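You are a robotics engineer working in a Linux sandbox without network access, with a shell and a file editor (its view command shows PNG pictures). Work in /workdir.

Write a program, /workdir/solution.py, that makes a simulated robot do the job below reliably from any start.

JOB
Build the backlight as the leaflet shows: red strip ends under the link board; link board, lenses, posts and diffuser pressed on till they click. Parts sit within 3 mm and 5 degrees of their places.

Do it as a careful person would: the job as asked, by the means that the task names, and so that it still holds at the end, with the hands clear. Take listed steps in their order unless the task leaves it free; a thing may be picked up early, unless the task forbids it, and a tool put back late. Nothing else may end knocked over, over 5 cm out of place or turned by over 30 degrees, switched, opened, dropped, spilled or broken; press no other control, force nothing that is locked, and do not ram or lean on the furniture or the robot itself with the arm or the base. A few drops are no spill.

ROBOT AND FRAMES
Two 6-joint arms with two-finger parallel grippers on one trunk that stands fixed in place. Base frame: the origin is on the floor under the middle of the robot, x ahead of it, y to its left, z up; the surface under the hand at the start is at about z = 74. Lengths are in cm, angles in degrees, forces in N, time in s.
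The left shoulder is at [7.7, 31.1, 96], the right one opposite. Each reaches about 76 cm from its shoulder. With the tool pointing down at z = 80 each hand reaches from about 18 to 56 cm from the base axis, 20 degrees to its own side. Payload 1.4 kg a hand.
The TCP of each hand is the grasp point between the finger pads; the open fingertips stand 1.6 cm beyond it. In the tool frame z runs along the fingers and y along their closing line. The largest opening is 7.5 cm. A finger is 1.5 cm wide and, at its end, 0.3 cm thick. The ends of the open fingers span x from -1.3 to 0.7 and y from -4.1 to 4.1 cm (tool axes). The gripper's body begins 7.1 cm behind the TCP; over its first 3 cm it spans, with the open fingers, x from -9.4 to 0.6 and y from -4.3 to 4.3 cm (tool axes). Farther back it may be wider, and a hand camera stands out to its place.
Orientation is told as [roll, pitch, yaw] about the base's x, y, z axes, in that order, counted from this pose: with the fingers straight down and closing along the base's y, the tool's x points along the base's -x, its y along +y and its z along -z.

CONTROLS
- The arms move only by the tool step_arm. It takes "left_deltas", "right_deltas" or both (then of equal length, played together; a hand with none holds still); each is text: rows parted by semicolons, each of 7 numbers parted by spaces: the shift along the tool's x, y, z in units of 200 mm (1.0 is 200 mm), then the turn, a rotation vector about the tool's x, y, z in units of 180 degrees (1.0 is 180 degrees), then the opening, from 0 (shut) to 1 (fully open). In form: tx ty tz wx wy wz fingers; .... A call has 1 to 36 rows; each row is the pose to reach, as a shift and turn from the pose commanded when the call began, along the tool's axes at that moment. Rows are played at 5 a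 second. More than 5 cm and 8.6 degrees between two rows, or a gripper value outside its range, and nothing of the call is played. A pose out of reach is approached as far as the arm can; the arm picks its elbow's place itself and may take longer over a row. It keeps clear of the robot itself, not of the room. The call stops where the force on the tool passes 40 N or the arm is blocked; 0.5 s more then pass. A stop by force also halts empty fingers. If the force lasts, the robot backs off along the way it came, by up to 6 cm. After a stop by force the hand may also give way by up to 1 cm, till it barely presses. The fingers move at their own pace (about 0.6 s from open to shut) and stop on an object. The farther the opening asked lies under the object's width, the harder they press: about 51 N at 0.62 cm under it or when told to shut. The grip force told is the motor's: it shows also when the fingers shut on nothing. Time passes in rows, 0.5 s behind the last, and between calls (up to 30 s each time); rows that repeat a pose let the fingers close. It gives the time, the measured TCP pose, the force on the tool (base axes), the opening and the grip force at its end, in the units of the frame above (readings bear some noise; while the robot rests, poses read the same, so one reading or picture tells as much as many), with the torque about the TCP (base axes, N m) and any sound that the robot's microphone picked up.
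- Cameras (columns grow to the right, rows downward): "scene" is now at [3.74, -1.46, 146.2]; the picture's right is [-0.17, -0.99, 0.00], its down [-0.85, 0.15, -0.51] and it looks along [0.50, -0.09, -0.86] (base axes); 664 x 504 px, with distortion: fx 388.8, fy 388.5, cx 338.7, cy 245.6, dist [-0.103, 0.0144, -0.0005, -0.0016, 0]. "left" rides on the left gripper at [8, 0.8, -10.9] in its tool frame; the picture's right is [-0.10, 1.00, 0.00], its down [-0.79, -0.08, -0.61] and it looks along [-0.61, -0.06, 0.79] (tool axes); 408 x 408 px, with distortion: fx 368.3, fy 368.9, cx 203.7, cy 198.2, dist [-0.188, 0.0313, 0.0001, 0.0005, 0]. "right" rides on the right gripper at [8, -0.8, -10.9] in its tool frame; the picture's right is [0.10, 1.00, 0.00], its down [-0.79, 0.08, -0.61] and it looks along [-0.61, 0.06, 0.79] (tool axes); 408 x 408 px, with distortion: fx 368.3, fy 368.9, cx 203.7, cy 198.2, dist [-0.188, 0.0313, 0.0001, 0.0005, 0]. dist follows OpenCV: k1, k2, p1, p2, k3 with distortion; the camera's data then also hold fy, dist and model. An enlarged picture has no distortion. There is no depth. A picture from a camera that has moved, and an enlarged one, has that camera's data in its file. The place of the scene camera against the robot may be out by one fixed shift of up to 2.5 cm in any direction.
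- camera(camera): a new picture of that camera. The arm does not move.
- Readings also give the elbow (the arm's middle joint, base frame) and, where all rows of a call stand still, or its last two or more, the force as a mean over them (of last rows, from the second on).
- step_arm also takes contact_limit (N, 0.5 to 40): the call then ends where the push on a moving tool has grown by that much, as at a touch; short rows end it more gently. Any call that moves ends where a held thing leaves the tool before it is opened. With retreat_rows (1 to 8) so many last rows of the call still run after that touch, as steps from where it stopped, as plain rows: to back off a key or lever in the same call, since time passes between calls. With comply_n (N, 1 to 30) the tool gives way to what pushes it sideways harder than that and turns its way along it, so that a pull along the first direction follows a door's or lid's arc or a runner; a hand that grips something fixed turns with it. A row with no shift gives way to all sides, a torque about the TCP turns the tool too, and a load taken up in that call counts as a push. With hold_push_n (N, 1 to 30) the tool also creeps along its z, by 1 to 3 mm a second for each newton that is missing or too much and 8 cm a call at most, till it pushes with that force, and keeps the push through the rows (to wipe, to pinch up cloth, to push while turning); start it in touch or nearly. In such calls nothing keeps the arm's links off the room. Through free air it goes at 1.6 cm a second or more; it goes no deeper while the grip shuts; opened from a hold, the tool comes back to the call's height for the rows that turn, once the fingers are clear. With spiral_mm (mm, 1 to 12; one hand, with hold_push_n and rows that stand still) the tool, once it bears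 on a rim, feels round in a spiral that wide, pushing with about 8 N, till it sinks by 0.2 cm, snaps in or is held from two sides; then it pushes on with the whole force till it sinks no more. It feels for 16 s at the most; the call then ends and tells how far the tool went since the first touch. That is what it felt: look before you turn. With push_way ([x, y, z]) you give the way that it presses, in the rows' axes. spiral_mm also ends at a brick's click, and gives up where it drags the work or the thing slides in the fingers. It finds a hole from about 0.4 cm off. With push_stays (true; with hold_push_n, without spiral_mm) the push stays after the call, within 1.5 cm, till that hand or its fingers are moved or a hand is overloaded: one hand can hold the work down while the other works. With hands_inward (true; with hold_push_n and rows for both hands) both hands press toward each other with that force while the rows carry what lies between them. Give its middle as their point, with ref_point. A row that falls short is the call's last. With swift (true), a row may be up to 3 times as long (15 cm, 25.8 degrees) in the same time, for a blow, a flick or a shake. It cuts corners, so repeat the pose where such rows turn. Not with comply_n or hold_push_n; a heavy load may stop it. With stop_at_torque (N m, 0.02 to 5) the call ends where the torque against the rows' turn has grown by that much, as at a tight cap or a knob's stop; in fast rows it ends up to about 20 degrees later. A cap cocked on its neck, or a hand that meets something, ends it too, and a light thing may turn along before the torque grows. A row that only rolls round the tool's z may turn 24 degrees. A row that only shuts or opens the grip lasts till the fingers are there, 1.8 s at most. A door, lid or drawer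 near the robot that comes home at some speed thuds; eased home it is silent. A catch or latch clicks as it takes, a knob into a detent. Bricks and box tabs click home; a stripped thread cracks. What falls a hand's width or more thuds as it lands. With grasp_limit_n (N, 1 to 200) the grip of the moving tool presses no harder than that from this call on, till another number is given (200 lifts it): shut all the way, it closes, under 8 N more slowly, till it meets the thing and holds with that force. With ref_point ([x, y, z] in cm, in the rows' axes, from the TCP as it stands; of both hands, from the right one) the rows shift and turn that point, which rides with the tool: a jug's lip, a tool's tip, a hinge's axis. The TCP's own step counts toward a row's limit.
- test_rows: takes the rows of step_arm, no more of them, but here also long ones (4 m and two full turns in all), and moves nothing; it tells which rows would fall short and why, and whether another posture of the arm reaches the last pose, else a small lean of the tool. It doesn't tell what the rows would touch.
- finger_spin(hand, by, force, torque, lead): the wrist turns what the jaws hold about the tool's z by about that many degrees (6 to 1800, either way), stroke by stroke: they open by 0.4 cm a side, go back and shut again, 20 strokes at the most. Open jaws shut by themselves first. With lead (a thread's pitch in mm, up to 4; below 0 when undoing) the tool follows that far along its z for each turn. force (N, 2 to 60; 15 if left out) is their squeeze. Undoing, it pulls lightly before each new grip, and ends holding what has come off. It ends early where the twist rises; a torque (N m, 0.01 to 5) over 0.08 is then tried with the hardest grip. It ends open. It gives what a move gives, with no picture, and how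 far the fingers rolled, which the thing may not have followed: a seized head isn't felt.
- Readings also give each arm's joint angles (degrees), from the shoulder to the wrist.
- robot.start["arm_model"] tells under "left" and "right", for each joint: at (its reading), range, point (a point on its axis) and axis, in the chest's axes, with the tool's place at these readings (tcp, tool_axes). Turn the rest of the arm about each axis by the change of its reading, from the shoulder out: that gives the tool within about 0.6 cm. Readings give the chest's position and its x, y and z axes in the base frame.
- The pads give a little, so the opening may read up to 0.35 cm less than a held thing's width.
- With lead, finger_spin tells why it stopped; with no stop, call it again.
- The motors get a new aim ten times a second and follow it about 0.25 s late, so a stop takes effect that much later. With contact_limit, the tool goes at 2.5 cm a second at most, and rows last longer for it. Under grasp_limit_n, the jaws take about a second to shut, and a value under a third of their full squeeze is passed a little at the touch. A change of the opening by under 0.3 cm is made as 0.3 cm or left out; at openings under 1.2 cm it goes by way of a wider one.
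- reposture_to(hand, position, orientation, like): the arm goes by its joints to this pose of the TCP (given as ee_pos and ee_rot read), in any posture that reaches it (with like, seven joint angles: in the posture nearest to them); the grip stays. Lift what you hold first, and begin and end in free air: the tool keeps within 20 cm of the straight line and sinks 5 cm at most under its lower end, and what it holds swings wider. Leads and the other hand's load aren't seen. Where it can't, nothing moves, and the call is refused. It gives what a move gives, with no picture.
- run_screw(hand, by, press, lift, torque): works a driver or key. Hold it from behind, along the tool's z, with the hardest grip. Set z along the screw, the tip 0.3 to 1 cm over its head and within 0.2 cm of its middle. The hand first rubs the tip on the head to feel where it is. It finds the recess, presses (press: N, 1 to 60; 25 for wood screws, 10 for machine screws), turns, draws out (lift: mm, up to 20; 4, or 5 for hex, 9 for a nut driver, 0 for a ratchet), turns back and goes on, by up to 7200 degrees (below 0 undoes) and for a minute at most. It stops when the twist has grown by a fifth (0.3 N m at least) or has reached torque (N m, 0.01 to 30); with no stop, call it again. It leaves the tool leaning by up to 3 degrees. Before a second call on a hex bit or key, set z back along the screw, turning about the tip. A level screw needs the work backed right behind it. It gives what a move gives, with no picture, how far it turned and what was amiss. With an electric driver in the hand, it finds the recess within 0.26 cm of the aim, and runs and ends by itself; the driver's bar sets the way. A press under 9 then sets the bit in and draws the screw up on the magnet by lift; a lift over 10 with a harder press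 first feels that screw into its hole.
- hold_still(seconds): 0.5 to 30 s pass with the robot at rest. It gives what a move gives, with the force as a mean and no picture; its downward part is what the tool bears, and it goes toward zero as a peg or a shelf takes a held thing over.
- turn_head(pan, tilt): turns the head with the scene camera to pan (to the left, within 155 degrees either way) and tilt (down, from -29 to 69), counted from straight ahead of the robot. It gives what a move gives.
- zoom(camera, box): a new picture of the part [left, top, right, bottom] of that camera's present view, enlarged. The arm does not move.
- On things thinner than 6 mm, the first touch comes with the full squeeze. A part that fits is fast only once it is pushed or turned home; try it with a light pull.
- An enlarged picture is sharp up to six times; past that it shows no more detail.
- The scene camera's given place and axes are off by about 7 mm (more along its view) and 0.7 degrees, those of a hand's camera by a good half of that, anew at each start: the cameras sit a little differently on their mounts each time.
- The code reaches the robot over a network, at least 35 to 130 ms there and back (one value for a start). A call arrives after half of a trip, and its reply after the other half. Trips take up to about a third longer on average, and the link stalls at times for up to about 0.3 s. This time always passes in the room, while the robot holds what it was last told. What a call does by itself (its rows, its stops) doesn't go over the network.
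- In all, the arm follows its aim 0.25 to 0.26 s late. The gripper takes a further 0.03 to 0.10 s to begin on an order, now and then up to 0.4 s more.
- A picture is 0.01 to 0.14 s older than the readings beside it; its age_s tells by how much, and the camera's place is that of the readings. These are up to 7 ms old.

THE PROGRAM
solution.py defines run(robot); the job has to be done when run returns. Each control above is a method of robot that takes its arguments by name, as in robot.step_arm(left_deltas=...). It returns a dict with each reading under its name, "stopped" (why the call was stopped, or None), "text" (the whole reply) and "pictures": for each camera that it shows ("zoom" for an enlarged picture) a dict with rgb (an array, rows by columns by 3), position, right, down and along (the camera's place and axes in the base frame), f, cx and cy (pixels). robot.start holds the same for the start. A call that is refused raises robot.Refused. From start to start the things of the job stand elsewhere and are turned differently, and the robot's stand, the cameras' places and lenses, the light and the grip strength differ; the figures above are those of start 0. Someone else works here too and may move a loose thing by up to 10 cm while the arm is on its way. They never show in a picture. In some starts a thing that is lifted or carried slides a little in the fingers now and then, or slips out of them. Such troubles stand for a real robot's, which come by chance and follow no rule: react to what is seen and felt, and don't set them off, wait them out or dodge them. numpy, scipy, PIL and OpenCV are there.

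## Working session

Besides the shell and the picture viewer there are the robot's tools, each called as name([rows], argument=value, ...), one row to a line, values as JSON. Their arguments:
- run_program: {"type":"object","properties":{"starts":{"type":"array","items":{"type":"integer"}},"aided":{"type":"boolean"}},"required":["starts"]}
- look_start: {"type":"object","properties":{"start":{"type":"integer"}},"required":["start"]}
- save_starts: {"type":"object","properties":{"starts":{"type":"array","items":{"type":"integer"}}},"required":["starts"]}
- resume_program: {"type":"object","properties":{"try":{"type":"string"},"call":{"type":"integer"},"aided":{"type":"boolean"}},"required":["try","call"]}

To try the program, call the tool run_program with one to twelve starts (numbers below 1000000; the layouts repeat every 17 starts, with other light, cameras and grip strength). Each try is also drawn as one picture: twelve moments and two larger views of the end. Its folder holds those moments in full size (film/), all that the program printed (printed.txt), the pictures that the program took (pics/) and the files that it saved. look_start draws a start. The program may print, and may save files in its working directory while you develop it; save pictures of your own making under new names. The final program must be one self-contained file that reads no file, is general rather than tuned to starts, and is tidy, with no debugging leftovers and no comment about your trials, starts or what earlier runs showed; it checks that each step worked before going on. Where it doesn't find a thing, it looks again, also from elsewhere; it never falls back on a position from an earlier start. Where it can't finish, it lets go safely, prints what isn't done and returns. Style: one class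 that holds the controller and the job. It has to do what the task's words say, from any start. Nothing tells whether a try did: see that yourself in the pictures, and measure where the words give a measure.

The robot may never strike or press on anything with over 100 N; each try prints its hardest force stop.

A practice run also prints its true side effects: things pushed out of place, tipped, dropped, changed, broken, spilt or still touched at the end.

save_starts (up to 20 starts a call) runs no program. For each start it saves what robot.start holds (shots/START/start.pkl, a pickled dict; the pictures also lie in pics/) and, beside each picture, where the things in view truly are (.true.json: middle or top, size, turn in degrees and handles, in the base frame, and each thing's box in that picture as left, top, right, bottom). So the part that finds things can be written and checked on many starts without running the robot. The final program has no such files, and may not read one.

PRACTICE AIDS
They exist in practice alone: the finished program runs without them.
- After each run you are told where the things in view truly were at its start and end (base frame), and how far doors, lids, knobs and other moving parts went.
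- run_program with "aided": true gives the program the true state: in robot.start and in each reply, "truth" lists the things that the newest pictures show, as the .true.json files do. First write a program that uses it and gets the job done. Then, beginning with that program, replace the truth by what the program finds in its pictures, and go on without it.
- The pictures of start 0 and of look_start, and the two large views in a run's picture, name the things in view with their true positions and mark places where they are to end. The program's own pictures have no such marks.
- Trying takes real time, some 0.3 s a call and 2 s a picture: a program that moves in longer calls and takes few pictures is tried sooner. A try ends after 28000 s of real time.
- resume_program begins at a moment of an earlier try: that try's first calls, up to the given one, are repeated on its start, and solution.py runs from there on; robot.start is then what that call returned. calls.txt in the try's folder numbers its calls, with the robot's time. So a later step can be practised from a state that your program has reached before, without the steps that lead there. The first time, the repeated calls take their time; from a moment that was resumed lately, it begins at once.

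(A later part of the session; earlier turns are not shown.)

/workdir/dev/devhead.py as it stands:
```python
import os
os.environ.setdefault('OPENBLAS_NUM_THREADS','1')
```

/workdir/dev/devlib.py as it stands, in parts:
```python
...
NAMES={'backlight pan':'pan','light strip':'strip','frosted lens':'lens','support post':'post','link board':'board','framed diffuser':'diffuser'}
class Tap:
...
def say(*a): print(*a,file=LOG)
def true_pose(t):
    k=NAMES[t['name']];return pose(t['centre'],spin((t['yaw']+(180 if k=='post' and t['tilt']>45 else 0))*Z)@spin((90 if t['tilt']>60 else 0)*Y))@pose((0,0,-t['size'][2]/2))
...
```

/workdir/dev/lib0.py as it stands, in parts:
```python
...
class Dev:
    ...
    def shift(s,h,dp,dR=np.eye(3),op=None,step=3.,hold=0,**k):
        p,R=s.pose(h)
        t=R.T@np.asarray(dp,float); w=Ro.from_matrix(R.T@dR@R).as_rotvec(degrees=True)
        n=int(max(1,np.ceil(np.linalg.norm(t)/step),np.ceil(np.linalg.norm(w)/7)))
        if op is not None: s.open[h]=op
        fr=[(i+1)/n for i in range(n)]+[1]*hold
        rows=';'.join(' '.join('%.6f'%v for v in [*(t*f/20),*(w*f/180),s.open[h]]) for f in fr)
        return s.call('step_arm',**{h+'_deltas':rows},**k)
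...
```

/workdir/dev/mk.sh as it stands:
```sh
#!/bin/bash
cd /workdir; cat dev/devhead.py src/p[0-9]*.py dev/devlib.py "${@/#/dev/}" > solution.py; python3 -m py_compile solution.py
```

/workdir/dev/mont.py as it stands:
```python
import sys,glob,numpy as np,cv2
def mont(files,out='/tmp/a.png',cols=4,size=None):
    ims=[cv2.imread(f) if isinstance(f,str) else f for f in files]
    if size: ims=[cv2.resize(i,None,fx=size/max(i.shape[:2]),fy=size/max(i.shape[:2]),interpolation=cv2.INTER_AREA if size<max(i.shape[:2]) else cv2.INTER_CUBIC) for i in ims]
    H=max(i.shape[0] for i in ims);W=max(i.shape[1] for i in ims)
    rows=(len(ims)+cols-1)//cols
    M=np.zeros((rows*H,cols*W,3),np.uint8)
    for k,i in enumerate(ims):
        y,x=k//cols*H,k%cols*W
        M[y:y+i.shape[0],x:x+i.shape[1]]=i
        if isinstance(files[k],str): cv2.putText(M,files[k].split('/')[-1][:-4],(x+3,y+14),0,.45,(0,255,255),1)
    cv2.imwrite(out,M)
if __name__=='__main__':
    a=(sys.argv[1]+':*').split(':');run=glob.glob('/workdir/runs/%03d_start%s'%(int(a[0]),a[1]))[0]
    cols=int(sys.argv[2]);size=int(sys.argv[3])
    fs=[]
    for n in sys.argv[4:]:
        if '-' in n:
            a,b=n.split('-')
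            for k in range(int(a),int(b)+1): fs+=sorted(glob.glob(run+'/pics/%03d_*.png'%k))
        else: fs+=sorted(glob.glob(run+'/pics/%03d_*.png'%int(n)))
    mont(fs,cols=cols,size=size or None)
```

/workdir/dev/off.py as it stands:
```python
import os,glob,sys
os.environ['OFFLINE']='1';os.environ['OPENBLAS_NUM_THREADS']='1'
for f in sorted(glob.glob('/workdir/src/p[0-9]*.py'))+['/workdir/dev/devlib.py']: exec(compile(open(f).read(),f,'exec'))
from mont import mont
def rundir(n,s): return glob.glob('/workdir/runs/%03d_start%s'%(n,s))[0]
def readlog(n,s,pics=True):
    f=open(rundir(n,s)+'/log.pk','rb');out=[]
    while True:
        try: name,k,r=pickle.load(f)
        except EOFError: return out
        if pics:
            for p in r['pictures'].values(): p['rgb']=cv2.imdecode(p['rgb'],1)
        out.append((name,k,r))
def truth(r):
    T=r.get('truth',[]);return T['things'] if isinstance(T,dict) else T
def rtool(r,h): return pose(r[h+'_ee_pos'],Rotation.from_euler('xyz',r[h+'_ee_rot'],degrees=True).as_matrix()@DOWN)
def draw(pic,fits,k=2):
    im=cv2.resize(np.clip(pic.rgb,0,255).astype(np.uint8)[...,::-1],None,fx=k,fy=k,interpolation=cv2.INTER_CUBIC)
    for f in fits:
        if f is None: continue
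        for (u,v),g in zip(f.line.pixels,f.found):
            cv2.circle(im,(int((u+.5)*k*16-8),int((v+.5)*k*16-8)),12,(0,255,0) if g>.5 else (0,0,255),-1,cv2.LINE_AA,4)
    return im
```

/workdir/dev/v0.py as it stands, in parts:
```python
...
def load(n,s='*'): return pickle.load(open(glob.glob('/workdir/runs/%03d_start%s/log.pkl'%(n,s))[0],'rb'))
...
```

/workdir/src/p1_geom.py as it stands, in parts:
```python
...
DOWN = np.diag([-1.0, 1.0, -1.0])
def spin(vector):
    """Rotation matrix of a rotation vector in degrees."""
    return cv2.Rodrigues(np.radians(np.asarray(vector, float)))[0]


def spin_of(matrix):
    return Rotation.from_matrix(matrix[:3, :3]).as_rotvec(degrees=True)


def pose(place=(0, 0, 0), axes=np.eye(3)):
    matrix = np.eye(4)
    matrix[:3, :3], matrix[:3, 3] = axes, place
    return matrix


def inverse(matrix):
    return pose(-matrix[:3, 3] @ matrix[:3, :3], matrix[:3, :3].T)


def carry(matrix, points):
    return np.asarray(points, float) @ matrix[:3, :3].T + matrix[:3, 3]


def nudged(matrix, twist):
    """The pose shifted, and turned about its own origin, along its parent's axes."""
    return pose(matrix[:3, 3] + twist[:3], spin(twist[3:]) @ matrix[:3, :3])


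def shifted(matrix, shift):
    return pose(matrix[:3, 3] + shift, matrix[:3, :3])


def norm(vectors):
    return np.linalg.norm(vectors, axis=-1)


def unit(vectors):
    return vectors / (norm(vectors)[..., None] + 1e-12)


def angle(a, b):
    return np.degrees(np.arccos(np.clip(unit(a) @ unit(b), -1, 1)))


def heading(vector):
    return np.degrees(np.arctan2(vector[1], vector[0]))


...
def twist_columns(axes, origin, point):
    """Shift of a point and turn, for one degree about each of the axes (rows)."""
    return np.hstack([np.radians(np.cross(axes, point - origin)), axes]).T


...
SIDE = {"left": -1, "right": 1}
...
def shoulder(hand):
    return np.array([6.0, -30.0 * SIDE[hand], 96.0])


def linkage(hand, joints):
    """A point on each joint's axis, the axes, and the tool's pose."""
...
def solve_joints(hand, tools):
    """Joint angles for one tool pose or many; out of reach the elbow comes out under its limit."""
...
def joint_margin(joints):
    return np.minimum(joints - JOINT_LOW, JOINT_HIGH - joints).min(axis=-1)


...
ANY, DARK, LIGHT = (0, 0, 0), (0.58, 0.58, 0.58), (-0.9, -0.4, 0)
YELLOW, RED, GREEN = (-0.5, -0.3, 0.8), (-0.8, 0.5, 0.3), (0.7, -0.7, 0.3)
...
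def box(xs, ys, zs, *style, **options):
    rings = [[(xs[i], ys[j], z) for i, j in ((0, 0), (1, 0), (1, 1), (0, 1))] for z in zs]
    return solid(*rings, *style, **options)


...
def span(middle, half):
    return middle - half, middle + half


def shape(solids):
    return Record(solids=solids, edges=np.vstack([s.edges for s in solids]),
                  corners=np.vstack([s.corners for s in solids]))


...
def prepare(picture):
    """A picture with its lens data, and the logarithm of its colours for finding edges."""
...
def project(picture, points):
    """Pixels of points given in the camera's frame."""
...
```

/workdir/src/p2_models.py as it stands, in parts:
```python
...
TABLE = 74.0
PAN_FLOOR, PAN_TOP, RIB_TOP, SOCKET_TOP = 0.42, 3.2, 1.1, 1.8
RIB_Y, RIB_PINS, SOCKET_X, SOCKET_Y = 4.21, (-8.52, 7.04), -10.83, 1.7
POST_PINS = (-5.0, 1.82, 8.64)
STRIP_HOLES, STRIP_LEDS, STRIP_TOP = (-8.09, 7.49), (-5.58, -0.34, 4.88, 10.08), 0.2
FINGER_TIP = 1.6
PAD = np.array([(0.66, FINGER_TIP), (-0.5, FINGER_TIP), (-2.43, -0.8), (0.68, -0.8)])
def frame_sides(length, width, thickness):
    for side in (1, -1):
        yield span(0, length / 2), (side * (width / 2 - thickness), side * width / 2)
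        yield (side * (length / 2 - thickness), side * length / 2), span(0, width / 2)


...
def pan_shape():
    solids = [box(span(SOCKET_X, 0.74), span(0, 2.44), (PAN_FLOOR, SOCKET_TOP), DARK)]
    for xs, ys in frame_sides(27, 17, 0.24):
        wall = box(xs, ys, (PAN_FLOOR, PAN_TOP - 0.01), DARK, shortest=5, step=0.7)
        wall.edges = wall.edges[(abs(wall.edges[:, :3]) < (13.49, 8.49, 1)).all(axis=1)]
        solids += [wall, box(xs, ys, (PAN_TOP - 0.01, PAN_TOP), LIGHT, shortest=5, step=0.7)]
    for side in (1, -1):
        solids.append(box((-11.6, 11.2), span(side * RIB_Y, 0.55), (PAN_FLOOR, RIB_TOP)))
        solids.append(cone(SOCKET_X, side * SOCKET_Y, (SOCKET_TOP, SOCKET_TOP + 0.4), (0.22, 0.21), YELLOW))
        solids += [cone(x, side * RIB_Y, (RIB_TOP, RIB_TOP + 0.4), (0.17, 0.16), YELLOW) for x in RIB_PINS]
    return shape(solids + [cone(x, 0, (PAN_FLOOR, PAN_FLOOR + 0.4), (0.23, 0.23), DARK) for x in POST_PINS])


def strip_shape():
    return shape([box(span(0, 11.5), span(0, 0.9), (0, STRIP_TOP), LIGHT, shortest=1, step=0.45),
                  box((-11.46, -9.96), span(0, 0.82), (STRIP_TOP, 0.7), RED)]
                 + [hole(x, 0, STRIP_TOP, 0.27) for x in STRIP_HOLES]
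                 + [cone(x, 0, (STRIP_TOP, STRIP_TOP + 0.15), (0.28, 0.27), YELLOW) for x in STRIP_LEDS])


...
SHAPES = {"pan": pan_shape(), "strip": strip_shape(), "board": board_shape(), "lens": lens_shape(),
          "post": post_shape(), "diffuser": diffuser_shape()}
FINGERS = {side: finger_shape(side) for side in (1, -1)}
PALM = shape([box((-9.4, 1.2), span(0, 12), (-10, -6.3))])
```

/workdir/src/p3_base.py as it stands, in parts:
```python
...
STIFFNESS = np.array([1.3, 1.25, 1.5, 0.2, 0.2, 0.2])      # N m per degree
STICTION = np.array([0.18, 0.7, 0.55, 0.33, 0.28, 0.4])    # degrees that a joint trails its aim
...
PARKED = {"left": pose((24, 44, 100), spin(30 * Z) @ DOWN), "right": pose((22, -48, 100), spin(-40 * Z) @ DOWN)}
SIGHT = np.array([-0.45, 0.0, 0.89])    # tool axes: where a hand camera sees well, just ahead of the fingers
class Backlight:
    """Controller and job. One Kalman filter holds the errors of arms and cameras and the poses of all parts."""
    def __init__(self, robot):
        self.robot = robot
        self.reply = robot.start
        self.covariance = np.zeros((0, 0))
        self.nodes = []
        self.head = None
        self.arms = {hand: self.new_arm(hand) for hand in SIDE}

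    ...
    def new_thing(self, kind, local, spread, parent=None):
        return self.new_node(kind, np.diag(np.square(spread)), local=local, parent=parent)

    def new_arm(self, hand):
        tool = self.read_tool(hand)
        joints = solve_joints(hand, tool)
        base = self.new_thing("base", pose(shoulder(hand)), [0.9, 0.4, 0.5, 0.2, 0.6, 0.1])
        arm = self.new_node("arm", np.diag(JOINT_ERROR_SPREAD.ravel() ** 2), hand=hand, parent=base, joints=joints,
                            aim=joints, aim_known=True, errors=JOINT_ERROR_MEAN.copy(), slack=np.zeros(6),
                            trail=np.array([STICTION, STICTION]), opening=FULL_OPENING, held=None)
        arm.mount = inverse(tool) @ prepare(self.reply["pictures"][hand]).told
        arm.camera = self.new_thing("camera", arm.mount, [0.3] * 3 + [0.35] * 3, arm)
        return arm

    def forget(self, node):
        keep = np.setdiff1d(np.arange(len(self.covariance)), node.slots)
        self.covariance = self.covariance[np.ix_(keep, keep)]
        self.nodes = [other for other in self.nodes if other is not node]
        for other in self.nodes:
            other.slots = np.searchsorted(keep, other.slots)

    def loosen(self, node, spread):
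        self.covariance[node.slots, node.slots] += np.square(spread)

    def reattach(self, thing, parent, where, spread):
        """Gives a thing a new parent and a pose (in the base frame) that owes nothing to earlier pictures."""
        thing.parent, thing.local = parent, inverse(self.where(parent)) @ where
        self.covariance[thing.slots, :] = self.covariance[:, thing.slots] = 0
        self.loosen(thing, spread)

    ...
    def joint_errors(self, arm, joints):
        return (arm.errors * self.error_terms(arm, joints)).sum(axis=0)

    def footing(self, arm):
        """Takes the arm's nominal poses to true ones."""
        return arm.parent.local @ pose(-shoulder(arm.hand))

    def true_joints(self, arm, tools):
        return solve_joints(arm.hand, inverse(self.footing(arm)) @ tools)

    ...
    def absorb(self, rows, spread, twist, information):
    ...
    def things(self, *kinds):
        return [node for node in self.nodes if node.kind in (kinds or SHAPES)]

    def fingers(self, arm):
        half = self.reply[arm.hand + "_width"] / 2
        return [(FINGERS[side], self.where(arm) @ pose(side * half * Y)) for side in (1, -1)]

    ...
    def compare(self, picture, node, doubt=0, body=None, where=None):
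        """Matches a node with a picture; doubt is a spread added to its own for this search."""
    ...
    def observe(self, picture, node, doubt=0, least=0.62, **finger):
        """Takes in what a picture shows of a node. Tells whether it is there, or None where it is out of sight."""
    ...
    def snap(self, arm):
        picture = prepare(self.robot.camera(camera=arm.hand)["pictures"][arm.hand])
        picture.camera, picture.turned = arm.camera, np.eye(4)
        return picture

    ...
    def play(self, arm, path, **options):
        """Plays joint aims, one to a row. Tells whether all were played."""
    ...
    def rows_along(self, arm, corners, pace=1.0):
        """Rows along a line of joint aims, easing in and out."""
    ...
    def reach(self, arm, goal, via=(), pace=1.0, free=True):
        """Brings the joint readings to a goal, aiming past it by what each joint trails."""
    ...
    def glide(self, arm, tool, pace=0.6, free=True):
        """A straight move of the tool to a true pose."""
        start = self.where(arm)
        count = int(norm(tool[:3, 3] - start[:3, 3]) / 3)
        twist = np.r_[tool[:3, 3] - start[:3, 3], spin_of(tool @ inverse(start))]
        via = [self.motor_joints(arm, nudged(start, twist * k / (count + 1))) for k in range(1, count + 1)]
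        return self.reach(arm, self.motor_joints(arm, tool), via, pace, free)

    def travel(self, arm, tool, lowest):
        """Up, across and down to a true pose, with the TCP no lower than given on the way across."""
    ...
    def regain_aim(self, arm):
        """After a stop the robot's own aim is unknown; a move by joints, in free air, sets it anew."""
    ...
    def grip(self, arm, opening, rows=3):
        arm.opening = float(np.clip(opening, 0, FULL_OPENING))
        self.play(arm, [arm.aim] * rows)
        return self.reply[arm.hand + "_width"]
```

```bash
cd /workdir; python3 - <<'E'
s=open('src/p2_models.py').read()
s=s.replace("""PAN_FLOOR, PAN_TOP, RIB_TOP, SOCKET_TOP = 0.42, 3.2, 1.1, 1.8
RIB_Y, RIB_PINS, SOCKET_X, SOCKET_Y = 4.21, (-8.52, 7.04), -10.83, 1.7
POST_PINS = (-5.0, 1.82, 8.64)
STRIP_HOLES, STRIP_LEDS, STRIP_TOP = (-8.09, 7.49), (-5.58, -0.34, 4.88, 10.08), 0.2""",
"""PAN_FLOOR, PAN_TOP, RIB_TOP, SOCKET_TOP = 0.42, 3.2, 1.08, 1.8
RIB_Y, SOCKET_X, SOCKET_Y = 4.21, -10.83, 1.7
STRIP_PINS, POST_PINS, LEDS = (-8.51, 7.02), (-5.01, 1.8, 8.62), (-5.97, -0.77, 4.42, 9.61)
STRIP_TOP = 0.18""")
s=s.replace("frame_sides(27, 17, 0.24)","frame_sides(27, 17, 0.26)").replace("span(SOCKET_X, 0.74), span(0, 2.44)","span(SOCKET_X, 0.75), span(0, 2.45)")
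s=s.replace("(SOCKET_TOP, SOCKET_TOP + 0.4), (0.22, 0.21)","(SOCKET_TOP, SOCKET_TOP + 0.35), (0.245, 0.245)").replace("(0.17, 0.16), YELLOW) for x in RIB_PINS","(0.2, 0.19), YELLOW) for x in STRIP_PINS").replace("(0.23, 0.23), DARK","(0.255, 0.255), DARK")
s=s.replace("box((-11.46, -9.96), span(0, 0.82)","box((-11.4, -10.12), span(0, 0.77)").replace("0.27) for x in STRIP_HOLES","0.26) for x in STRIP_PINS").replace("STRIP_TOP + 0.15), (0.28, 0.27), YELLOW) for x in STRIP_LEDS","STRIP_TOP + 0.11), (0.275, 0.275), YELLOW) for x in LEDS")
s+='''

def seats():
    """The leaflet's steps: each part's kind and its place in the pan's frame."""
    steps = [("strip", (0, side * RIB_Y, RIB_TOP)) for side in (1, -1)] + [("board", (SOCKET_X, 0, SOCKET_TOP))]
    steps += [("lens", (x, side * RIB_Y, RIB_TOP + STRIP_TOP)) for side in (1, -1) for x in LEDS]
    steps += [("post", (x, 0, PAN_FLOOR)) for x in POST_PINS] + [("diffuser", (0, 0, PAN_TOP - 0.9))]
    return [Record(kind=kind, local=pose(place), thing=None) for kind, place in steps]


def turns(step):
    return np.array([pose(axes=spin(degrees * Z)) for degrees in range(0, 360, step)])


SYMMETRY = {"strip": turns(360), "board": turns(180), "diffuser": turns(180), "lens": turns(15), "post": turns(15)}


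# ---------------------------------------------------------------- heights and grasps

CELL, MAP_CORNER, MAP_SIZE = 0.2, np.array([0.0, -90.0]), np.array([480, 900])


def cell_of(points):
    return np.clip(np.rint((points[..., :2] - MAP_CORNER) / CELL).astype(int), 0, MAP_SIZE - 1)


def height_at(heights, points):
    cells = cell_of(points)
    return heights[cells[..., 0], cells[..., 1]]


def stamp(heights, body, where, margin=0.1):
    """Raises a map of heights to the top of a shape."""
    for piece in body.solids:
        corners = carry(where, piece.corners)
        low, high = cell_of(corners.min(axis=0) - margin), cell_of(corners.max(axis=0) + margin) + 1
        normals = piece.normals @ where[:3, :3].T
        spots = MAP_CORNER + CELL * np.moveaxis(np.mgrid[low[0]:high[0], low[1]:high[1]], 0, -1)
        room = piece.offsets + normals @ where[:3, 3] + margin * norm(normals[:, :2]) - spots @ normals[:, :2].T
        rise = np.where(abs(normals[:, 2]) < 1e-6, 1e-6, normals[:, 2])
        top = np.minimum((room / rise)[..., rise > 0].min(axis=-1), corners[:, 2].max())
        patch = heights[low[0]:high[0], low[1]:high[1]]
        patch[:] = np.where(top >= (room / rise)[..., rise < 0].max(axis=-1), np.maximum(patch, top), patch)


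def hand_points(opening, closed=None):
    """Points round a hand, with room to spare that grows away from the fingertips."""
    points = []
    for back in (0, 0.3, 0.7, 1.2, 1.8, 2.4, 3.3, 4.3, 5.5, 7, 8.7):
        spare = 0.1 * back
        outer = opening / 2 + np.interp(back, (0, 2.4, 8.7), (0.35, 0.85, 3.0)) + spare
        points += [(x, side * y, FINGER_TIP - back) for side in (1, -1)
                   for x in np.linspace(0.67 + spare, -0.5 - 0.8 * back - spare, 4)
                   for y in np.linspace((closed or opening) / 2 + 0.15, outer, 3)]
    points += itertools.product(np.linspace(-10, 1.2, 6), np.linspace(-5, 5, 6), (-6.6, -10.5))
    points += itertools.product(np.linspace(2, 9.8, 4), np.linspace(-2.8, 2.8, 4), (-9.2, -12.8))
    points += itertools.product(np.linspace(-10, 1.2, 3), np.linspace(-5, 5, 3), (-16, -22))
    return np.array(points)


def clearance(heights, tools, points):
    """How far points that ride with each tool pose stay above the heights."""
    spots = points @ np.swapaxes(tools[..., :3, :3], -1, -2) + tools[..., None, :3, 3]
    return (spots[..., 2] - height_at(heights, spots)).min(axis=-1)


def leaning_pad(lean):
    """A tool that closes along y and leans about it, with the lowest part of its pads at the origin."""
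    axes = spin(-lean * Y) @ DOWN
    mix = np.stack(np.meshgrid(np.linspace(0, 1, 41), np.linspace(0, 1, 41)), -1).reshape(-1, 2, 1)
    flat = ((PAD[0] + mix[:, 0] * (PAD[1] - PAD[0])) * (1 - mix[:, 1])
            + (PAD[3] + mix[:, 0] * (PAD[2] - PAD[3])) * mix[:, 1])
    spots = np.insert(flat, 1, 0, axis=1) @ axes.T
    lowest = spots[:, 2].min()
    return pose((-np.average(spots[:, 0], weights=np.maximum(lowest + 0.5 - spots[:, 2], 0)), 0, -lowest), axes)


LEANS = np.arange(-36, 49, 6)
LEANING_PADS = np.array([leaning_pad(lean) for lean in LEANS])


def handles(kind, where):
    """Where a part can be pinched: point, closing line, width, the range of the tips' depth under the point, cost."""
    axes = where[:3, :3]
    if kind in ("lens", "post"):
        radius, height = {"lens": (0.9, 0.82), "post": (0.65, 1.22)}[kind]
        level = unit(np.cross(Z, axes[:, 2]) + 1e-6 * X) @ axes
        lines = [spin(degrees * Z) @ unit(level * (1, 1, 0) + 1e-6 * X) for degrees in range(0, 180, 15)]
        depth = height / 2 - 0.17 if abs(axes[2, 2]) > 0.7 else radius - 0.2
        return [(height / 2 * Z, line, 2 * radius, (depth - 0.22, depth), 0) for line in lines]
    if kind == "strip":
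        return ([((x, 0, STRIP_TOP), Y, 1.8, (STRIP_TOP - 0.03, 0.55), abs(x + 0.75) / 3) for x in np.arange(-8.75, 8, 2)]
                + [((-10.7, 0, 0.35), Y, 1.8, (0.1, 0.5), 6)])
    if kind == "board":
        return [((0, y, 0.55), line, width, (0.15, 0.4), abs(y) + 2 * line[2])
                for y in (0, -4.18, 4.18) for line, width in ((X, 1.6), (Z, 1.1))]
    return ([((x, y, 2), Y, 1.16, (0.55, 0.75), abs(x) / 3) for x in (0, -4, 4, -8, 8) for y in (-8.32, 8.32)]
            + [((x, y, 2), X, 1.16, (0.55, 0.75), 2 + abs(y) / 3) for y in (0, -4, 4) for x in (-13.32, 13.32)])


def grasps(kind, where, heights, slant=8):
    """All tool poses that can pinch a part among the heights round it."""
    found = []
    for point, line, width, (least, depth), cost in handles(kind, where):
        line = where[:3, :3] @ line
        if abs(line[2]) > np.sin(np.radians(slant)):
            continue
        up = unit(Z - line[2] * line)
        frames = [pose(carry(where, point) - depth * up, np.array([np.cross(way, up), way, up]).T) for way in (line, -line)]
        tools = np.concatenate([frame @ LEANING_PADS for frame in frames])
        taken = np.zeros(len(tools), bool)
        for extra, squeeze in ((1.4, 0), (0.8, 1), (0.45, 3)):
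            rise = np.maximum(-clearance(heights, tools, hand_points(width + extra, width)), 0)
            for k in np.flatnonzero((rise <= depth - least) & ~taken):
                taken[k] = True
                found.append(Record(tool=shifted(tools[k], rise[k] * Z), width=width, opening=width + extra,
                                    cost=cost + squeeze + 3 * rise[k]))
    return found


def strain(hand, joints, tools):
    """A cost for each posture: infinite out of reach, high near a joint's limit or at a steep lean."""
    margin = joint_margin(joints)
    cost = (np.degrees(np.arccos(np.clip(-tools[..., 2, 2], -1, 1))) / 22) ** 2 + (joints[..., 5] / 90) ** 2
    cost += 12 / np.maximum(margin + 1, 0.1) + (np.maximum(joints[..., 0] - 50, 0) / 12) ** 2
    return np.where((margin > 1.5) & (joints[..., 0] < 75) & (SIDE[hand] * tools[..., 1, 3] < 24), cost, np.inf)
'''
open('src/p2_models.py','w').write(s)
E
cat > src/p5_handle.py <<'E'

    # ------------------------------------------------------------ planning

    def heights(self, *but):
        heights = self.ground.copy()
        for thing in self.things():
            if all(thing is not other for other in but) and not self.is_held(thing):
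                stamp(heights, SHAPES[thing.kind], self.where(thing))
        return heights

    def is_held(self, thing):
        return thing.parent is not None and thing.parent.kind == "arm"

    def effort(self, arm, tools):
        return strain(arm.hand, self.true_joints(arm, tools), tools)

    def releases(self, arm, hold, places, opening, heights):
        """The cost of letting go of a part at each of some places; hold is the tool's pose in the part's frame."""
        tools = places @ hold
        costs = self.effort(arm, tools)
        able = np.flatnonzero(np.isfinite(costs))
        room = clearance(heights, tools[able], hand_points(opening))
        costs[able] += np.where(room < -0.06, np.inf, 0)
        return costs

    def picks(self, arm, thing, heights, **options):
        """The grasps that an arm can reach, best first."""
        where = self.where(thing)
        found = grasps(thing.kind, where, heights, **options)
        if not found:
            return []
        for grasp, effort in zip(found, self.effort(arm, np.array([grasp.tool for grasp in found]))):
            grasp.arm, grasp.thing, grasp.cost, grasp.hold = arm, thing, grasp.cost + effort, inverse(where) @ grasp.tool
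        return sorted((grasp for grasp in found if np.isfinite(grasp.cost)), key=lambda grasp: grasp.cost)

    def plan_direct(self, arm, thing, seat):
        """The best grasp with which an arm can take a part straight to its seat."""
        heights = self.heights(thing)
        places = self.where(self.pan) @ seat.local @ SYMMETRY[thing.kind]
        best = None
        for grasp in self.picks(arm, thing, heights):
            if best and grasp.cost > best.total:
                break
            costs = self.releases(arm, grasp.hold, places, grasp.width + 0.6, heights)
            grasp.total, grasp.turn = grasp.cost + 1.5 * costs.min(), SYMMETRY[thing.kind][costs.argmin()]
            if grasp.total < (best.total if best else np.inf):
                best = grasp
        return best

    # ------------------------------------------------------------ handling

    def make_room(self, arm):
        for other in self.arms.values():
            if other is not arm and norm(self.where(other)[:3, 3] - PARKED[other.hand][:3, 3]) > 5:
                self.travel(other, PARKED[other.hand], TABLE + 10)

    def close_up(self, arm, point, half=70):
        """An enlarged picture round a point."""
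        lens = arm.lens
        middle = np.clip(project(lens, carry(inverse(self.where(arm.camera)), point)), half, lens.size - 1 - half)
        box_ = [int(edge) for edge in (*(middle - half), *(middle + half))]
        picture = prepare(self.robot.zoom(camera=arm.hand, box=box_)["pictures"]["zoom"])
        picture.camera, picture.turned = arm.camera, np.eye(4)
        return picture

    def take_in(self, picture):
        """Observes all things in a picture, the large ones first. Gives those that should be there and are not."""
        order = sorted(self.things(), key=lambda thing: -norm(SHAPES[thing.kind].corners).max())
        return [thing for thing in order if self.observe(picture, thing) is False]

    def levers(self, arm, point):
        points, axes, _ = linkage(arm.hand, arm.joints + self.joint_errors(arm, arm.joints))
        return twist_columns(axes, carry(self.footing(arm), points), point)

    def trim(self, arm, point, shift, turn):
        """A small level shift of a point and a turn about the vertical, by the wrist alone."""
        rows = self.levers(arm, point)[[0, 1, 5], 3:] * [[1], [1], [0.1]]
        change = np.linalg.solve(rows.T @ rows + 1e-4 * np.eye(3), rows.T @ (shift[0], shift[1], 0.1 * turn))
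        return self.reach(arm, arm.joints + np.r_[0, 0, 0, change])

    def push(self, arm, point, force, rows=4):
        """Loads the soft joints so that a point that bears on something presses on it with a force."""
        torques = self.levers(arm, point)[:3].T @ force * 180 / np.pi / 100
        aim = arm.joints + torques / STIFFNESS + np.clip(torques / STIFFNESS, -STICTION, STICTION)
        path = self.rows_along(arm, [aim], 0.5)
        return self.play(arm, path + path[-1:] * rows)
E
python3 - <<'E'
s=open('/workdir/src/p3_base.py').read()
s=s.replace("""        arm.mount = inverse(tool) @ prepare(self.reply["pictures"][hand]).told
""","""        arm.lens = prepare(self.reply["pictures"][hand])
        arm.mount = inverse(tool) @ arm.lens.told
""")
s=s.replace("""        self.head = None
""","""        self.head = self.pan = None
        self.ground = np.full(MAP_SIZE, TABLE, np.float32)
        stamp(self.ground, PLATE, np.eye(4))
""")
open('/workdir/src/p3_base.py','w').write(s)
s=open('/workdir/src/p2_models.py').read()
s=s.replace("""PALM = shape([box((-9.4, 1.2), span(0, 12), (-10, -6.3))])
""","""PALM = shape([box((-9.4, 1.2), span(0, 12), (-10, -6.3))])
PLATE = shape([box((-17, 17.5), span(0, 42.5), (88, 93))])
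""")
open('/workdir/src/p2_models.py','w').write(s)
E
cd dev; cat > c2.py <<'E'
from off import *
import json
class R: pass
for s in range(17):
    T={}
    for f in glob.glob('/workdir/shots/%d/pics/*.true.json'%s):
        for t in json.load(open(f))['things']:
            if t['name'] in NAMES: T[(t['name'],tuple(t['centre']))]=t
    r=R();r.start=pickle.load(open('/workdir/shots/%d/start.pkl'%s,'rb'));d=Backlight(r)
    for t in T.values():
        P=true_pose(t);P[2,3]+=max(0,74-carry(P,SHAPES[NAMES[t['name']]].corners)[:,2].min());d.new_thing(NAMES[t['name']],P,[.1]*6)
    d.pan=d.things('pan')[0];S=seats();o=[];t0=time.time()
    for n in d.things('strip','board','lens','post','diffuser'):
        seat=[x for x in S if x.kind==n.kind][len(o)%(1 if n.kind in('board','diffuser') else 2)]
        x=''
        for h,a in d.arms.items():
            p=d.picks(a,n,d.heights(n));g=d.plan_direct(a,n,seat) if p else None
            x+=' %s%s%s'%(h[0].upper(),'%.0f'%p[0].cost if p else '-','/%.0f'%g.total if g else '')
        o.append(n.kind[0]+x)
    print(s,'%.1fs'%(time.time()-t0),' | '.join(sorted(o)))
E
python3 c2.py
```

```text
Traceback (most recent call last):
  File "/workdir/dev/c2.py", line 1, in <module>
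    from off import *
  File "/workdir/dev/off.py", line 3, in <module>
    for f in sorted(glob.glob('/workdir/src/p[0-9]*.py'))+['/workdir/dev/devlib.py']: exec(compile(open(f).read(),f,'exec'))
                                                                                           ~~~~~~~^^^^^^^^^^^^^^^^^^^^^^^^^
  File "/workdir/src/p5_handle.py", line 4
    def heights(self, *but):
IndentationError: unexpected indent
```

```bash
cd /workdir/dev; python3 - <<'E'
s=open('off.py').read()
s=s.replace("for f in sorted(glob.glob('/workdir/src/p[0-9]*.py'))+['/workdir/dev/devlib.py']: exec(compile(open(f).read(),f,'exec'))",
"_f='/tmp/all_%d.py'%os.getuid();_s=''.join(open(f).read() for f in sorted(glob.glob('/workdir/src/p[0-9]*.py'))+['/workdir/dev/devlib.py']);open(_f,'w').write(_s);exec(compile(_s,_f,'exec'))")
open('off.py','w').write(s)
E
python3 c2.py
```

```text
0 3.3s b L10/18 R- | d L- R1/2 | l L0/2 R- | l L0/2 R0/1 | l L0/4 R- | l L0/4 R2/4 | l L0/4 R3/8 | l L1/4 R- | l L4/10 R5/13 | l L5/13 R2/5 | p L0 R- | p L1 R- | p L1 R2 | s L1/10 R1 | s L1/4 R1
1 2.4s b L3 R5 | d L- R1/1 | l L0/1 R- | l L0/1 R1/1 | l L0/1 R1/2 | l L0/1 R2/4 | l L1/2 R- | l L1/3 R- | l L2/4 R- | l L2/5 R- | p L2 R- | p L2 R- | p L4 R- | s L- R- | s L0/1 R2/11
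2 3.0s b L5/11 R- | d L- R0/1 | l L0/6 R1/3 | l L1/4 R- | l L1/4 R1/2 | l L1/5 R2/4 | l L1/5 R4/10 | l L2/5 R- | l L2/9 R4/16 | l L3/6 R- | p L0 R1 | p L1 R- | p L1 R- | s L1/4 R6/10 | s L3 R2/6
3 3.2s b L10/17 R3/9 | d L- R0/1 | l L0/6 R- | l L0/6 R- | l L0/6 R2/4 | l L0/6 R3/7 | l L1/5 R- | l L1/6 R- | l L1/7 R2/3 | l L2/6 R- | p L0 R- | p L0 R2 | p L1 R- | s L- R- | s L1/4 R2/3
4 2.8s b L3 R7/10 | d L- R0/1 | l L0/2 R1/1 | l L0/3 R- | l L0/3 R1/1 | l L0/3 R1/3 | l L0/3 R3/8 | l L1/2 R- | l L1/2 R3/6 | l L3/7 R- | p L0 R2 | s L1/2 R- | s L2/6 R7/12
5 2.2s b L0/1 R- | d L- R0/1 | l L0/1 R- | l L0/1 R1/1 | l L0/2 R- | l L0/2 R1/1 | l L1/2 R1/2 | l L2/3 R0/1 | l L2/5 R1/2 | p L- R- | p L0 R- | p L1 R- | s L- R- | s L1/2 R3/5
6 3.1s b L2 R1/1 | d L- R1/2 | l L0/2 R- | l L0/3 R- | l L0/3 R- | l L0/3 R1/2 | l L0/4 R- | l L0/4 R- | l L0/5 R- | p L0 R- | p L1 R- | p L1 R1/12 | s L1/5 R3 | s L4 R11
7 3.1s b L1/2 R- | d L- R1/3 | l L0/3 R- | l L0/3 R0/1 | l L0/3 R3/7 | l L0/5 R- | l L1/3 R0/1 | l L1/5 R- | l L2/5 R4/8 | l L4/10 R- | p L- R- | p L1 R1 | p L1 R2 | s L1/11 R6 | s L1/4 R4/7
8 3.6s b L1/6 R- | d L- R1/2 | l L0/4 R- | l L0/4 R- | l L0/4 R- | l L0/4 R4/10 | l L0/6 R1/2 | l L0/6 R3/6 | l L1/6 R6/13 | l L3/8 R0/1 | p L3 R- | p L4 R- | p L4 R3 | s L1 R3 | s L1/11 R2
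9 3.1s b L3/7 R1/1 | d L- R1/2 | l L- R2/5 | l L0/13 R- | l L0/13 R3/8 | l L0/9 R2/2 | l L1/13 R1/1 | l L1/9 R0/1 | l L2/9 R1/2 | l L3/9 R- | p L- R- | p L- R1 | p L1 R1 | s L0 R1/3 | s L1 R-
10 3.0s b L2/6 R- | d L- R1/1 | l L- R- | l L0/3 R- | l L0/3 R0/1 | l L0/4 R- | l L0/4 R- | l L0/4 R2/4 | l L1/4 R- | l L4/8 R4/10 | p L- R- | p L0 R3 | p L2 R1 | s L1 R4 | s L1/6 R3
11 3.0s b L- R5 | d L- R1/2 | l L0/2 R- | l L0/2 R0/1 | l L0/2 R4/9 | l L0/4 R- | l L0/4 R- | l L0/4 R1/2 | l L1/4 R2/4 | l L2/4 R1/2 | p L0 R- | p L1 R4 | p L2 R- | s L1/3 R3/6 | s L5 R-
12 2.3s b L2/4 R- | d L- R0/1 | l L0/1 R1/3 | l L0/2 R- | l L0/2 R2/3 | l L1/3 R- | l L2/4 R5/10 | l L3/6 R- | l L5/13 R- | p L0 R- | p L1 R- | p L1 R- | s L1/4 R6/10 | s L1/5 R-
13 3.1s b L1 R1/2 | d L- R0/2 | l L- R2/4 | l L0 R2/4 | l L1 R0/1 | l L1/8 R- | l L1/8 R2/6 | l L2 R- | l L2/8 R1/2 | l L3/8 R- | p L- R- | p L0 R- | p L5 R5 | s L0 R1/3 | s L1 R1/3
14 2.7s b L0/4 R- | d L- R0/1 | l L0/2 R- | l L0/2 R- | l L0/2 R- | l L0/2 R0/1 | l L0/2 R5/13 | l L1/2 R- | l L1/3 R2/4 | l L4/10 R- | p L0 R1 | p L1 R- | p L1 R5 | s L1/4 R8 | s L2 R-
15 3.2s b L- R- | d L- R3/5 | l L- R1/3 | l L0 R0/1 | l L0 R2/5 | l L1 R- | l L1 R0/1 | l L1 R2/5 | l L2 R1/1 | l L3 R1/3 | p L0 R- | p L1 R1 | p L4 R- | s L0 R2/2 | s L1 R1/2
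16 3.4s b L0 R1/3 | d L- R1/1 | l L0 R- | l L0 R- | l L0 R3/7 | l L0 R4/11 | l L1 R- | l L1 R0/1 | l L1 R1/2 | l L1 R6/15 | p L1 R- | p L1 R- | p L1 R0 | s L2 R4/4
```

```bash
cd /workdir; cat >> dev/devlib.py <<'E'
def view_pose(d,arm,T,lean,side,turn,dist):
    R=spin(heading(T-shoulder(arm.hand))*Z)@spin(-lean*Y)@spin(side*X)@spin(turn*Z)@DOWN
    return pose(T-dist*R@SIGHT-R@arm.mount[:3,3],R)
def look(d,pic,tag=''):
    o=[]
    for n in sorted(d.things(),key=lambda n:-norm(SHAPES[n.kind].corners).max()):
        f=d.compare(pic,n)
        if f and f.count>=24:
            ok=f.share>=.62 and f.surprise<=30
            if ok: d.absorb(f.sensitivity,f.spread,f.twist,f.information)
            if not ok or f.surprise>8 or d.is_held(n) or n.kind=='pan': o.append('%s%s %.2f/%d s%.0f %s%s'%('*'*d.is_held(n),n.kind,f.share,f.count,f.surprise,f.twist,'' if ok else ' NO'))
    say('  look',tag,d.robot.n,'; '.join(o))
def truth_init(d,r):
    for h,a in d.arms.items(): d.travel(a,PARKED[h],95)
    r.turn_head(pan=0,tilt=58);r.camera(camera='scene');T=[t for t in r.truth if t['name'] in NAMES]
    for t in T:
        if t['tilt'] in(0,90): d.new_thing(NAMES[t['name']],true_pose(t),[.04,.04,.03,.1,.1,.4])
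    d.pan=d.things('pan')[0]
def calib(d,h):
    a=d.arms[h];c=d.where(d.pan)[:3,3];d.make_room(a)
    for i,(P,side,turn,dist) in enumerate([(c,0,-60,24),(c,10,60,26),(c,-12,0,22)]):
        for lean in (0,10,20,30,40):
            W=view_pose(d,a,P,lean,side,turn,dist+max(0,lean-10)*.4)
            if joint_margin(solve_joints(h,W))>6 and W[0,3]>27 and W[2,3]>81: break
        else: continue
        a.opening=[7.5,2,4.5][i];d.travel(a,W,84);pic=d.snap(a)
        say('fingers',[d.observe(pic,a,body=b,where=d.fingers(a)[j][1]) for j,b in enumerate(FINGERS.values())]);look(d,pic)
def twist_between(a,b): return np.r_[a[:3,3]-b[:3,3],spin_of(a@inverse(b))]
def state(d,a,tag): r=d.reply;say(' ',tag,d.robot.n,'t%.0f'%r['time_s'],'F',r[a.hand+'_ft_force'],'w',r[a.hand+'_width'],r[a.hand+'_gripper_force'],'lag',a.aim-a.joints,{k:v for k,v in r.items() if 'sound' in k or 'hear' in k},r['stopped'] or '')
E
cat > dev/e6.py <<'E'
def pick(d,g):
    a,n=g.arm,g.thing;a.opening=g.opening;goal=lambda h=0:shifted(d.where(n)@g.hold,h*Z)
    say('PICK',n.kind,a.hand,d.where(n)[:3,3],'joints',d.true_joints(a,goal()),'hold',g.hold[:3,3],'lean %.0f'%angle(goal()[:3,2],-Z))
    d.make_room(a);d.travel(a,goal(4),82);look(d,d.snap(a),'4');say('  miss',twist_between(d.where(a),goal(4)))
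    d.glide(a,goal(1.4));look(d,d.close_up(a,goal()[:3,3],90),'1.4');say('  miss',twist_between(d.where(a),goal(1.4)))
    d.glide(a,goal());say('  miss',twist_between(d.where(a),goal()));look(d,d.close_up(a,goal()[:3,3],90),'0');say('  miss',twist_between(d.where(a),goal()))
    state(d,a,'open');loc=inverse(d.where(a))@d.where(n)
    w=d.grip(a,0,4);state(d,a,'shut')
    ideal=inverse(g.hold);t=twist_between(loc@g.hold,np.eye(4))*[1,0,1,0,1,0]
    d.reattach(n,a,d.where(a)@nudged(np.eye(4),t)@ideal,[.1,.05,.1,1.5,1.5,1.])
    d.glide(a,shifted(d.where(a),4*Z));state(d,a,'up');look(d,d.close_up(a,d.where(a)[:3,3],90),'held');say('  inhand',twist_between(n.local@g.hold,np.eye(4)))
    return d.reply[a.hand+'_width']>g.width-.4
def install(d,g,seat):
    a,n=g.arm,g.thing;place=lambda h=0:shifted(d.where(d.pan)@seat.local@g.turn,h*Z);goal=lambda h:place(h)@inverse(n.local)
    miss=lambda h=0:twist_between(d.where(n),place(h));pt=lambda:(d.where(a)@pose(1.2*Z))[:3,3]
    say('SEAT',d.true_joints(a,goal(0)))
    d.travel(a,goal(4),82);look(d,d.snap(a),'4');say('  miss',miss(4))
    d.glide(a,goal(1.6));say('  miss',miss(1.6));look(d,d.snap(a) if n.kind in('strip','diffuser') else d.close_up(a,pt(),110),'1.6');say('  miss',miss(1.6))
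    hv=1.2 if n.kind=='diffuser' else .7
    d.glide(a,goal(hv));say('  miss',miss(hv))
    for k in range(3):
        look(d,d.snap(a) if n.kind in('strip','diffuser') else d.close_up(a,pt(),90),'hover');m=miss(hv);say('  miss',m)
        if n.kind in('lens','post'): m[5]=0
        if norm(m[:2])<.04 and abs(m[5])<.3: break
        d.trim(a,d.where(n)[:3,3],-m[:3],-m[5]);say('  trimmed',miss(hv))
    d.glide(a,shifted(d.where(a),(-miss()[2]-.1)*Z),.4,False);say('  down',miss());state(d,a,'down');look(d,d.close_up(a,pt(),90),'down');say('  miss',miss())
    rest=a.aim
    for f in (4,8,14,20,28):
        d.push(a,pt(),-f*Z,3);state(d,a,'push %d'%f);say('  miss',miss())
        if 'click' in d.reply['text'] or not a.aim_known or n.kind=='strip': say(d.reply['text']);break
    d.close_up(a,pt(),90)
    d.push(a,pt(),0*Z,2);state(d,a,'eased');say('  miss',miss())
    d.loosen(n,[.05,.02,.05,1,1,1]);look(d,d.close_up(a,pt(),90),'eased');say('  miss',miss())
    d.grip(a,g.width+.6,4);d.reattach(n,d.pan,place(),[.1,.1,.15,1,1,.5]);d.glide(a,shifted(d.where(a),4*Z));d.regain_aim(a)
    look(d,d.close_up(a,place()[:3,3],90),'after');say('  FINAL',miss())
def run(robot):
    r=Tap(robot);d=Backlight(r)
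    try:
        truth_init(d,r);calib(d,'left');calib(d,'right');S=seats();used=[]
        for seat in S[:5]+S[-1:]:
            G=[g for n in d.things(seat.kind) if n.parent is None for a in d.arms.values() for g in [d.plan_direct(a,n,seat)] if g]
            if not G: say('no plan',seat.kind);continue
            g=min(G,key=lambda g:g.total)
            if pick(d,g): install(d,g,seat)
            else: say('MISSED');d.forget(g.thing)
        d.travel(g.arm,PARKED[g.arm.hand],86)
    except Exception: say(traceback.format_exc());print('EXC')
E
dev/mk.sh e6.py
```

```text
(no output)
```

run_program(starts=[0,13,15], aided=true)

```text
start 0: the program ran to its end; ended at 199 s after 151 calls; force stops 0; side effects: none; picture: runs/010_start0/film.png
truly, at the start (base frame, cm): backlight pan middle [42.7, -17.6, 75.6], turned -15.0 degrees; light strip middle [32.3, 11.0, 75.6], turned -90.0 degrees; light strip middle [37.7, 11.0, 75.6], turned -90.0 degrees; link board middle [70.8, 15.1, 74.5], turned 36.0 degrees; frosted lens middle [57.1, 23.9, 75.0], turned 65.0 degrees; frosted lens middle [37.7, 31.3, 74.5], turned -84.0 degrees; frosted lens middle [44.7, 30.5, 74.5], turned -111.0 degrees; frosted lens middle [33.2, -3.1, 74.5], turned 101.0 degrees; frosted lens middle [50.4, 14.7, 75.1], turned -47.0 degrees; frosted lens middle [65.1, 3.8, 74.5], turned -104.0 degrees; frosted lens middle [43.8, 14.0, 74.5], turned 173.0 degrees; frosted lens middle [61.7, -8.0, 74.5], turned 40.0 degrees; support post middle [36.4, 27.5, 74.6], turned -21.0 degrees; support post middle [50.2, 27.4, 74.6], turned -57.0 degrees; support post middle [43.4, 8.8, 74.6], turned 104.0 degrees; framed diffuser middle [43.4, -49.9, 75.0], turned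 -121.0 degrees
truly, at the end (base frame, cm): backlight pan middle [42.7, -17.6, 75.6], turned -15.0 degrees; light strip middle [37.9, 11.2, 75.6], turned -91.0 degrees; link board middle [70.8, 15.1, 74.5], turned 36.0 degrees; frosted lens middle [57.1, 23.9, 75.0], turned 65.0 degrees; frosted lens middle [37.7, 31.3, 74.5], turned -84.0 degrees; frosted lens middle [44.7, 30.5, 74.5], turned -111.0 degrees; frosted lens middle [38.1, -11.9, 75.8], turned 91.0 degrees; frosted lens middle [50.4, 14.7, 75.1], turned -47.0 degrees; frosted lens middle [65.1, 3.8, 74.5], turned -104.0 degrees; frosted lens middle [43.1, -13.3, 75.8], turned 148.0 degrees; frosted lens middle [61.7, -8.0, 74.5], turned 40.0 degrees; support post middle [36.4, 27.5, 74.6], turned -21.0 degrees; support post middle [50.2, 27.4, 74.6], turned -57.0 degrees; support post middle [43.4, 8.8, 74.6], turned 104.0 degrees; framed diffuser middle [42.7, -17.6, 77.5], turned -15.0 degrees; strip rest middle [35.0, 11.1, 74.6], turned -90.0 degrees
    79 s  left arm stopped: stopped in row 6 (left hand): the held thing left the tool; the commanded pose is now the measured one

start 13: the program ran to its end; ended at 254 s after 202 calls; force stops 0; side effects: none; picture: runs/010_start13/film.png
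truly, at the start (base frame, cm): backlight pan middle [44.7, -22.2, 75.6], turned 94.0 degrees; light strip middle [31.2, 4.9, 75.6], turned -89.0 degrees; light strip middle [36.6, 5.0, 75.6], turned -89.0 degrees; link board middle [46.3, 5.2, 75.1], turned -25.0 degrees; frosted lens middle [52.0, 9.1, 75.1], turned 66.0 degrees; frosted lens middle [62.5, 19.1, 74.5], turned -171.0 degrees; frosted lens middle [53.1, -4.9, 74.5], turned -93.0 degrees; frosted lens middle [31.1, -12.3, 74.5], turned -144.0 degrees; frosted lens middle [67.6, 20.7, 74.5], turned 26.0 degrees; frosted lens middle [42.2, 16.7, 74.5], turned 60.0 degrees; frosted lens middle [56.8, 22.3, 75.1], turned 49.0 degrees; frosted lens middle [61.0, -12.4, 74.5], turned 179.0 degrees; support post middle [64.6, -6.2, 74.6], turned 160.0 degrees; support post middle [67.9, 0.5, 74.6], turned -89.0 degrees; support post middle [41.7, 23.5, 74.6], turned -23.0 degrees; framed diffuser middle [48.8, -57.2, 75.0], turned 1.0 degrees
truly, at the end (base frame, cm): backlight pan middle [44.7, -22.2, 75.6], turned 94.0 degrees; frosted lens middle [52.0, 9.1, 75.1], turned 66.0 degrees; frosted lens middle [62.5, 19.1, 74.5], turned -171.0 degrees; frosted lens middle [40.9, -28.5, 75.8], turned -175.0 degrees; frosted lens middle [67.6, 20.7, 74.5], turned 26.0 degrees; frosted lens middle [42.2, 16.7, 74.5], turned 60.0 degrees; frosted lens middle [56.8, 22.3, 75.1], turned 48.0 degrees; frosted lens middle [61.0, -12.4, 74.5], turned 179.0 degrees; support post middle [64.6, -6.2, 74.6], turned 160.0 degrees; support post middle [67.9, 0.5, 74.6], turned -89.0 degrees; support post middle [41.7, 23.5, 74.6], turned -23.0 degrees; framed diffuser middle [44.6, -22.2, 77.5], turned 94.0 degrees

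start 15: the program ran to its end; ended at 216 s after 175 calls; force stops 0; side effects: none; picture: runs/010_start15/film.png
truly, at the start (base frame, cm): backlight pan middle [42.4, -26.4, 75.6], turned -159.0 degrees; light strip middle [30.7, 12.0, 75.6], turned -84.0 degrees; light strip middle [36.0, 12.6, 75.6], turned -84.0 degrees; link board middle [60.7, 26.1, 74.9], turned 167.0 degrees; frosted lens middle [42.2, 17.5, 74.5], turned 80.0 degrees; frosted lens middle [51.6, -5.8, 74.5], turned -83.0 degrees; frosted lens middle [60.5, -16.4, 74.5], turned 86.0 degrees; frosted lens middle [46.0, -8.2, 74.5], turned 116.0 degrees; frosted lens middle [55.8, 23.2, 75.1], turned -170.0 degrees; frosted lens middle [54.2, 6.3, 75.1], turned -66.0 degrees; frosted lens middle [56.1, -5.3, 74.5], turned 27.0 degrees; frosted lens middle [31.7, -6.7, 74.5], turned -66.0 degrees; support post middle [44.6, 30.0, 74.6], turned 155.0 degrees; support post middle [65.1, 11.0, 74.6], turned -52.0 degrees; support post middle [36.4, -9.1, 74.6], turned -67.0 degrees; framed diffuser middle [64.7, -57.6, 75.0], turned -47.0 degrees
truly, at the end (base frame, cm): backlight pan middle [42.4, -26.4, 75.6], turned -159.0 degrees; link board middle [60.7, 26.1, 74.9], turned 167.0 degrees; frosted lens middle [42.2, 17.5, 74.5], turned 80.0 degrees; frosted lens middle [51.6, -5.8, 74.5], turned -83.0 degrees; frosted lens middle [54.5, -12.6, 74.5], turned 164.0 degrees; frosted lens middle [55.8, 23.2, 75.1], turned -170.0 degrees; frosted lens middle [54.2, 6.3, 75.1], turned -66.0 degrees; frosted lens middle [56.1, -5.3, 74.5], turned 27.0 degrees; support post middle [44.6, 30.0, 74.6], turned 155.0 degrees; support post middle [65.1, 11.0, 74.6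], turned -52.0 degrees; support post middle [36.4, -9.1, 74.6], turned -67.0 degrees; framed diffuser middle [43.1, -26.2, 77.8], turned 21.0 degrees; strip rest middle [33.3, 12.3, 74.6], turned -84.0 degrees
```

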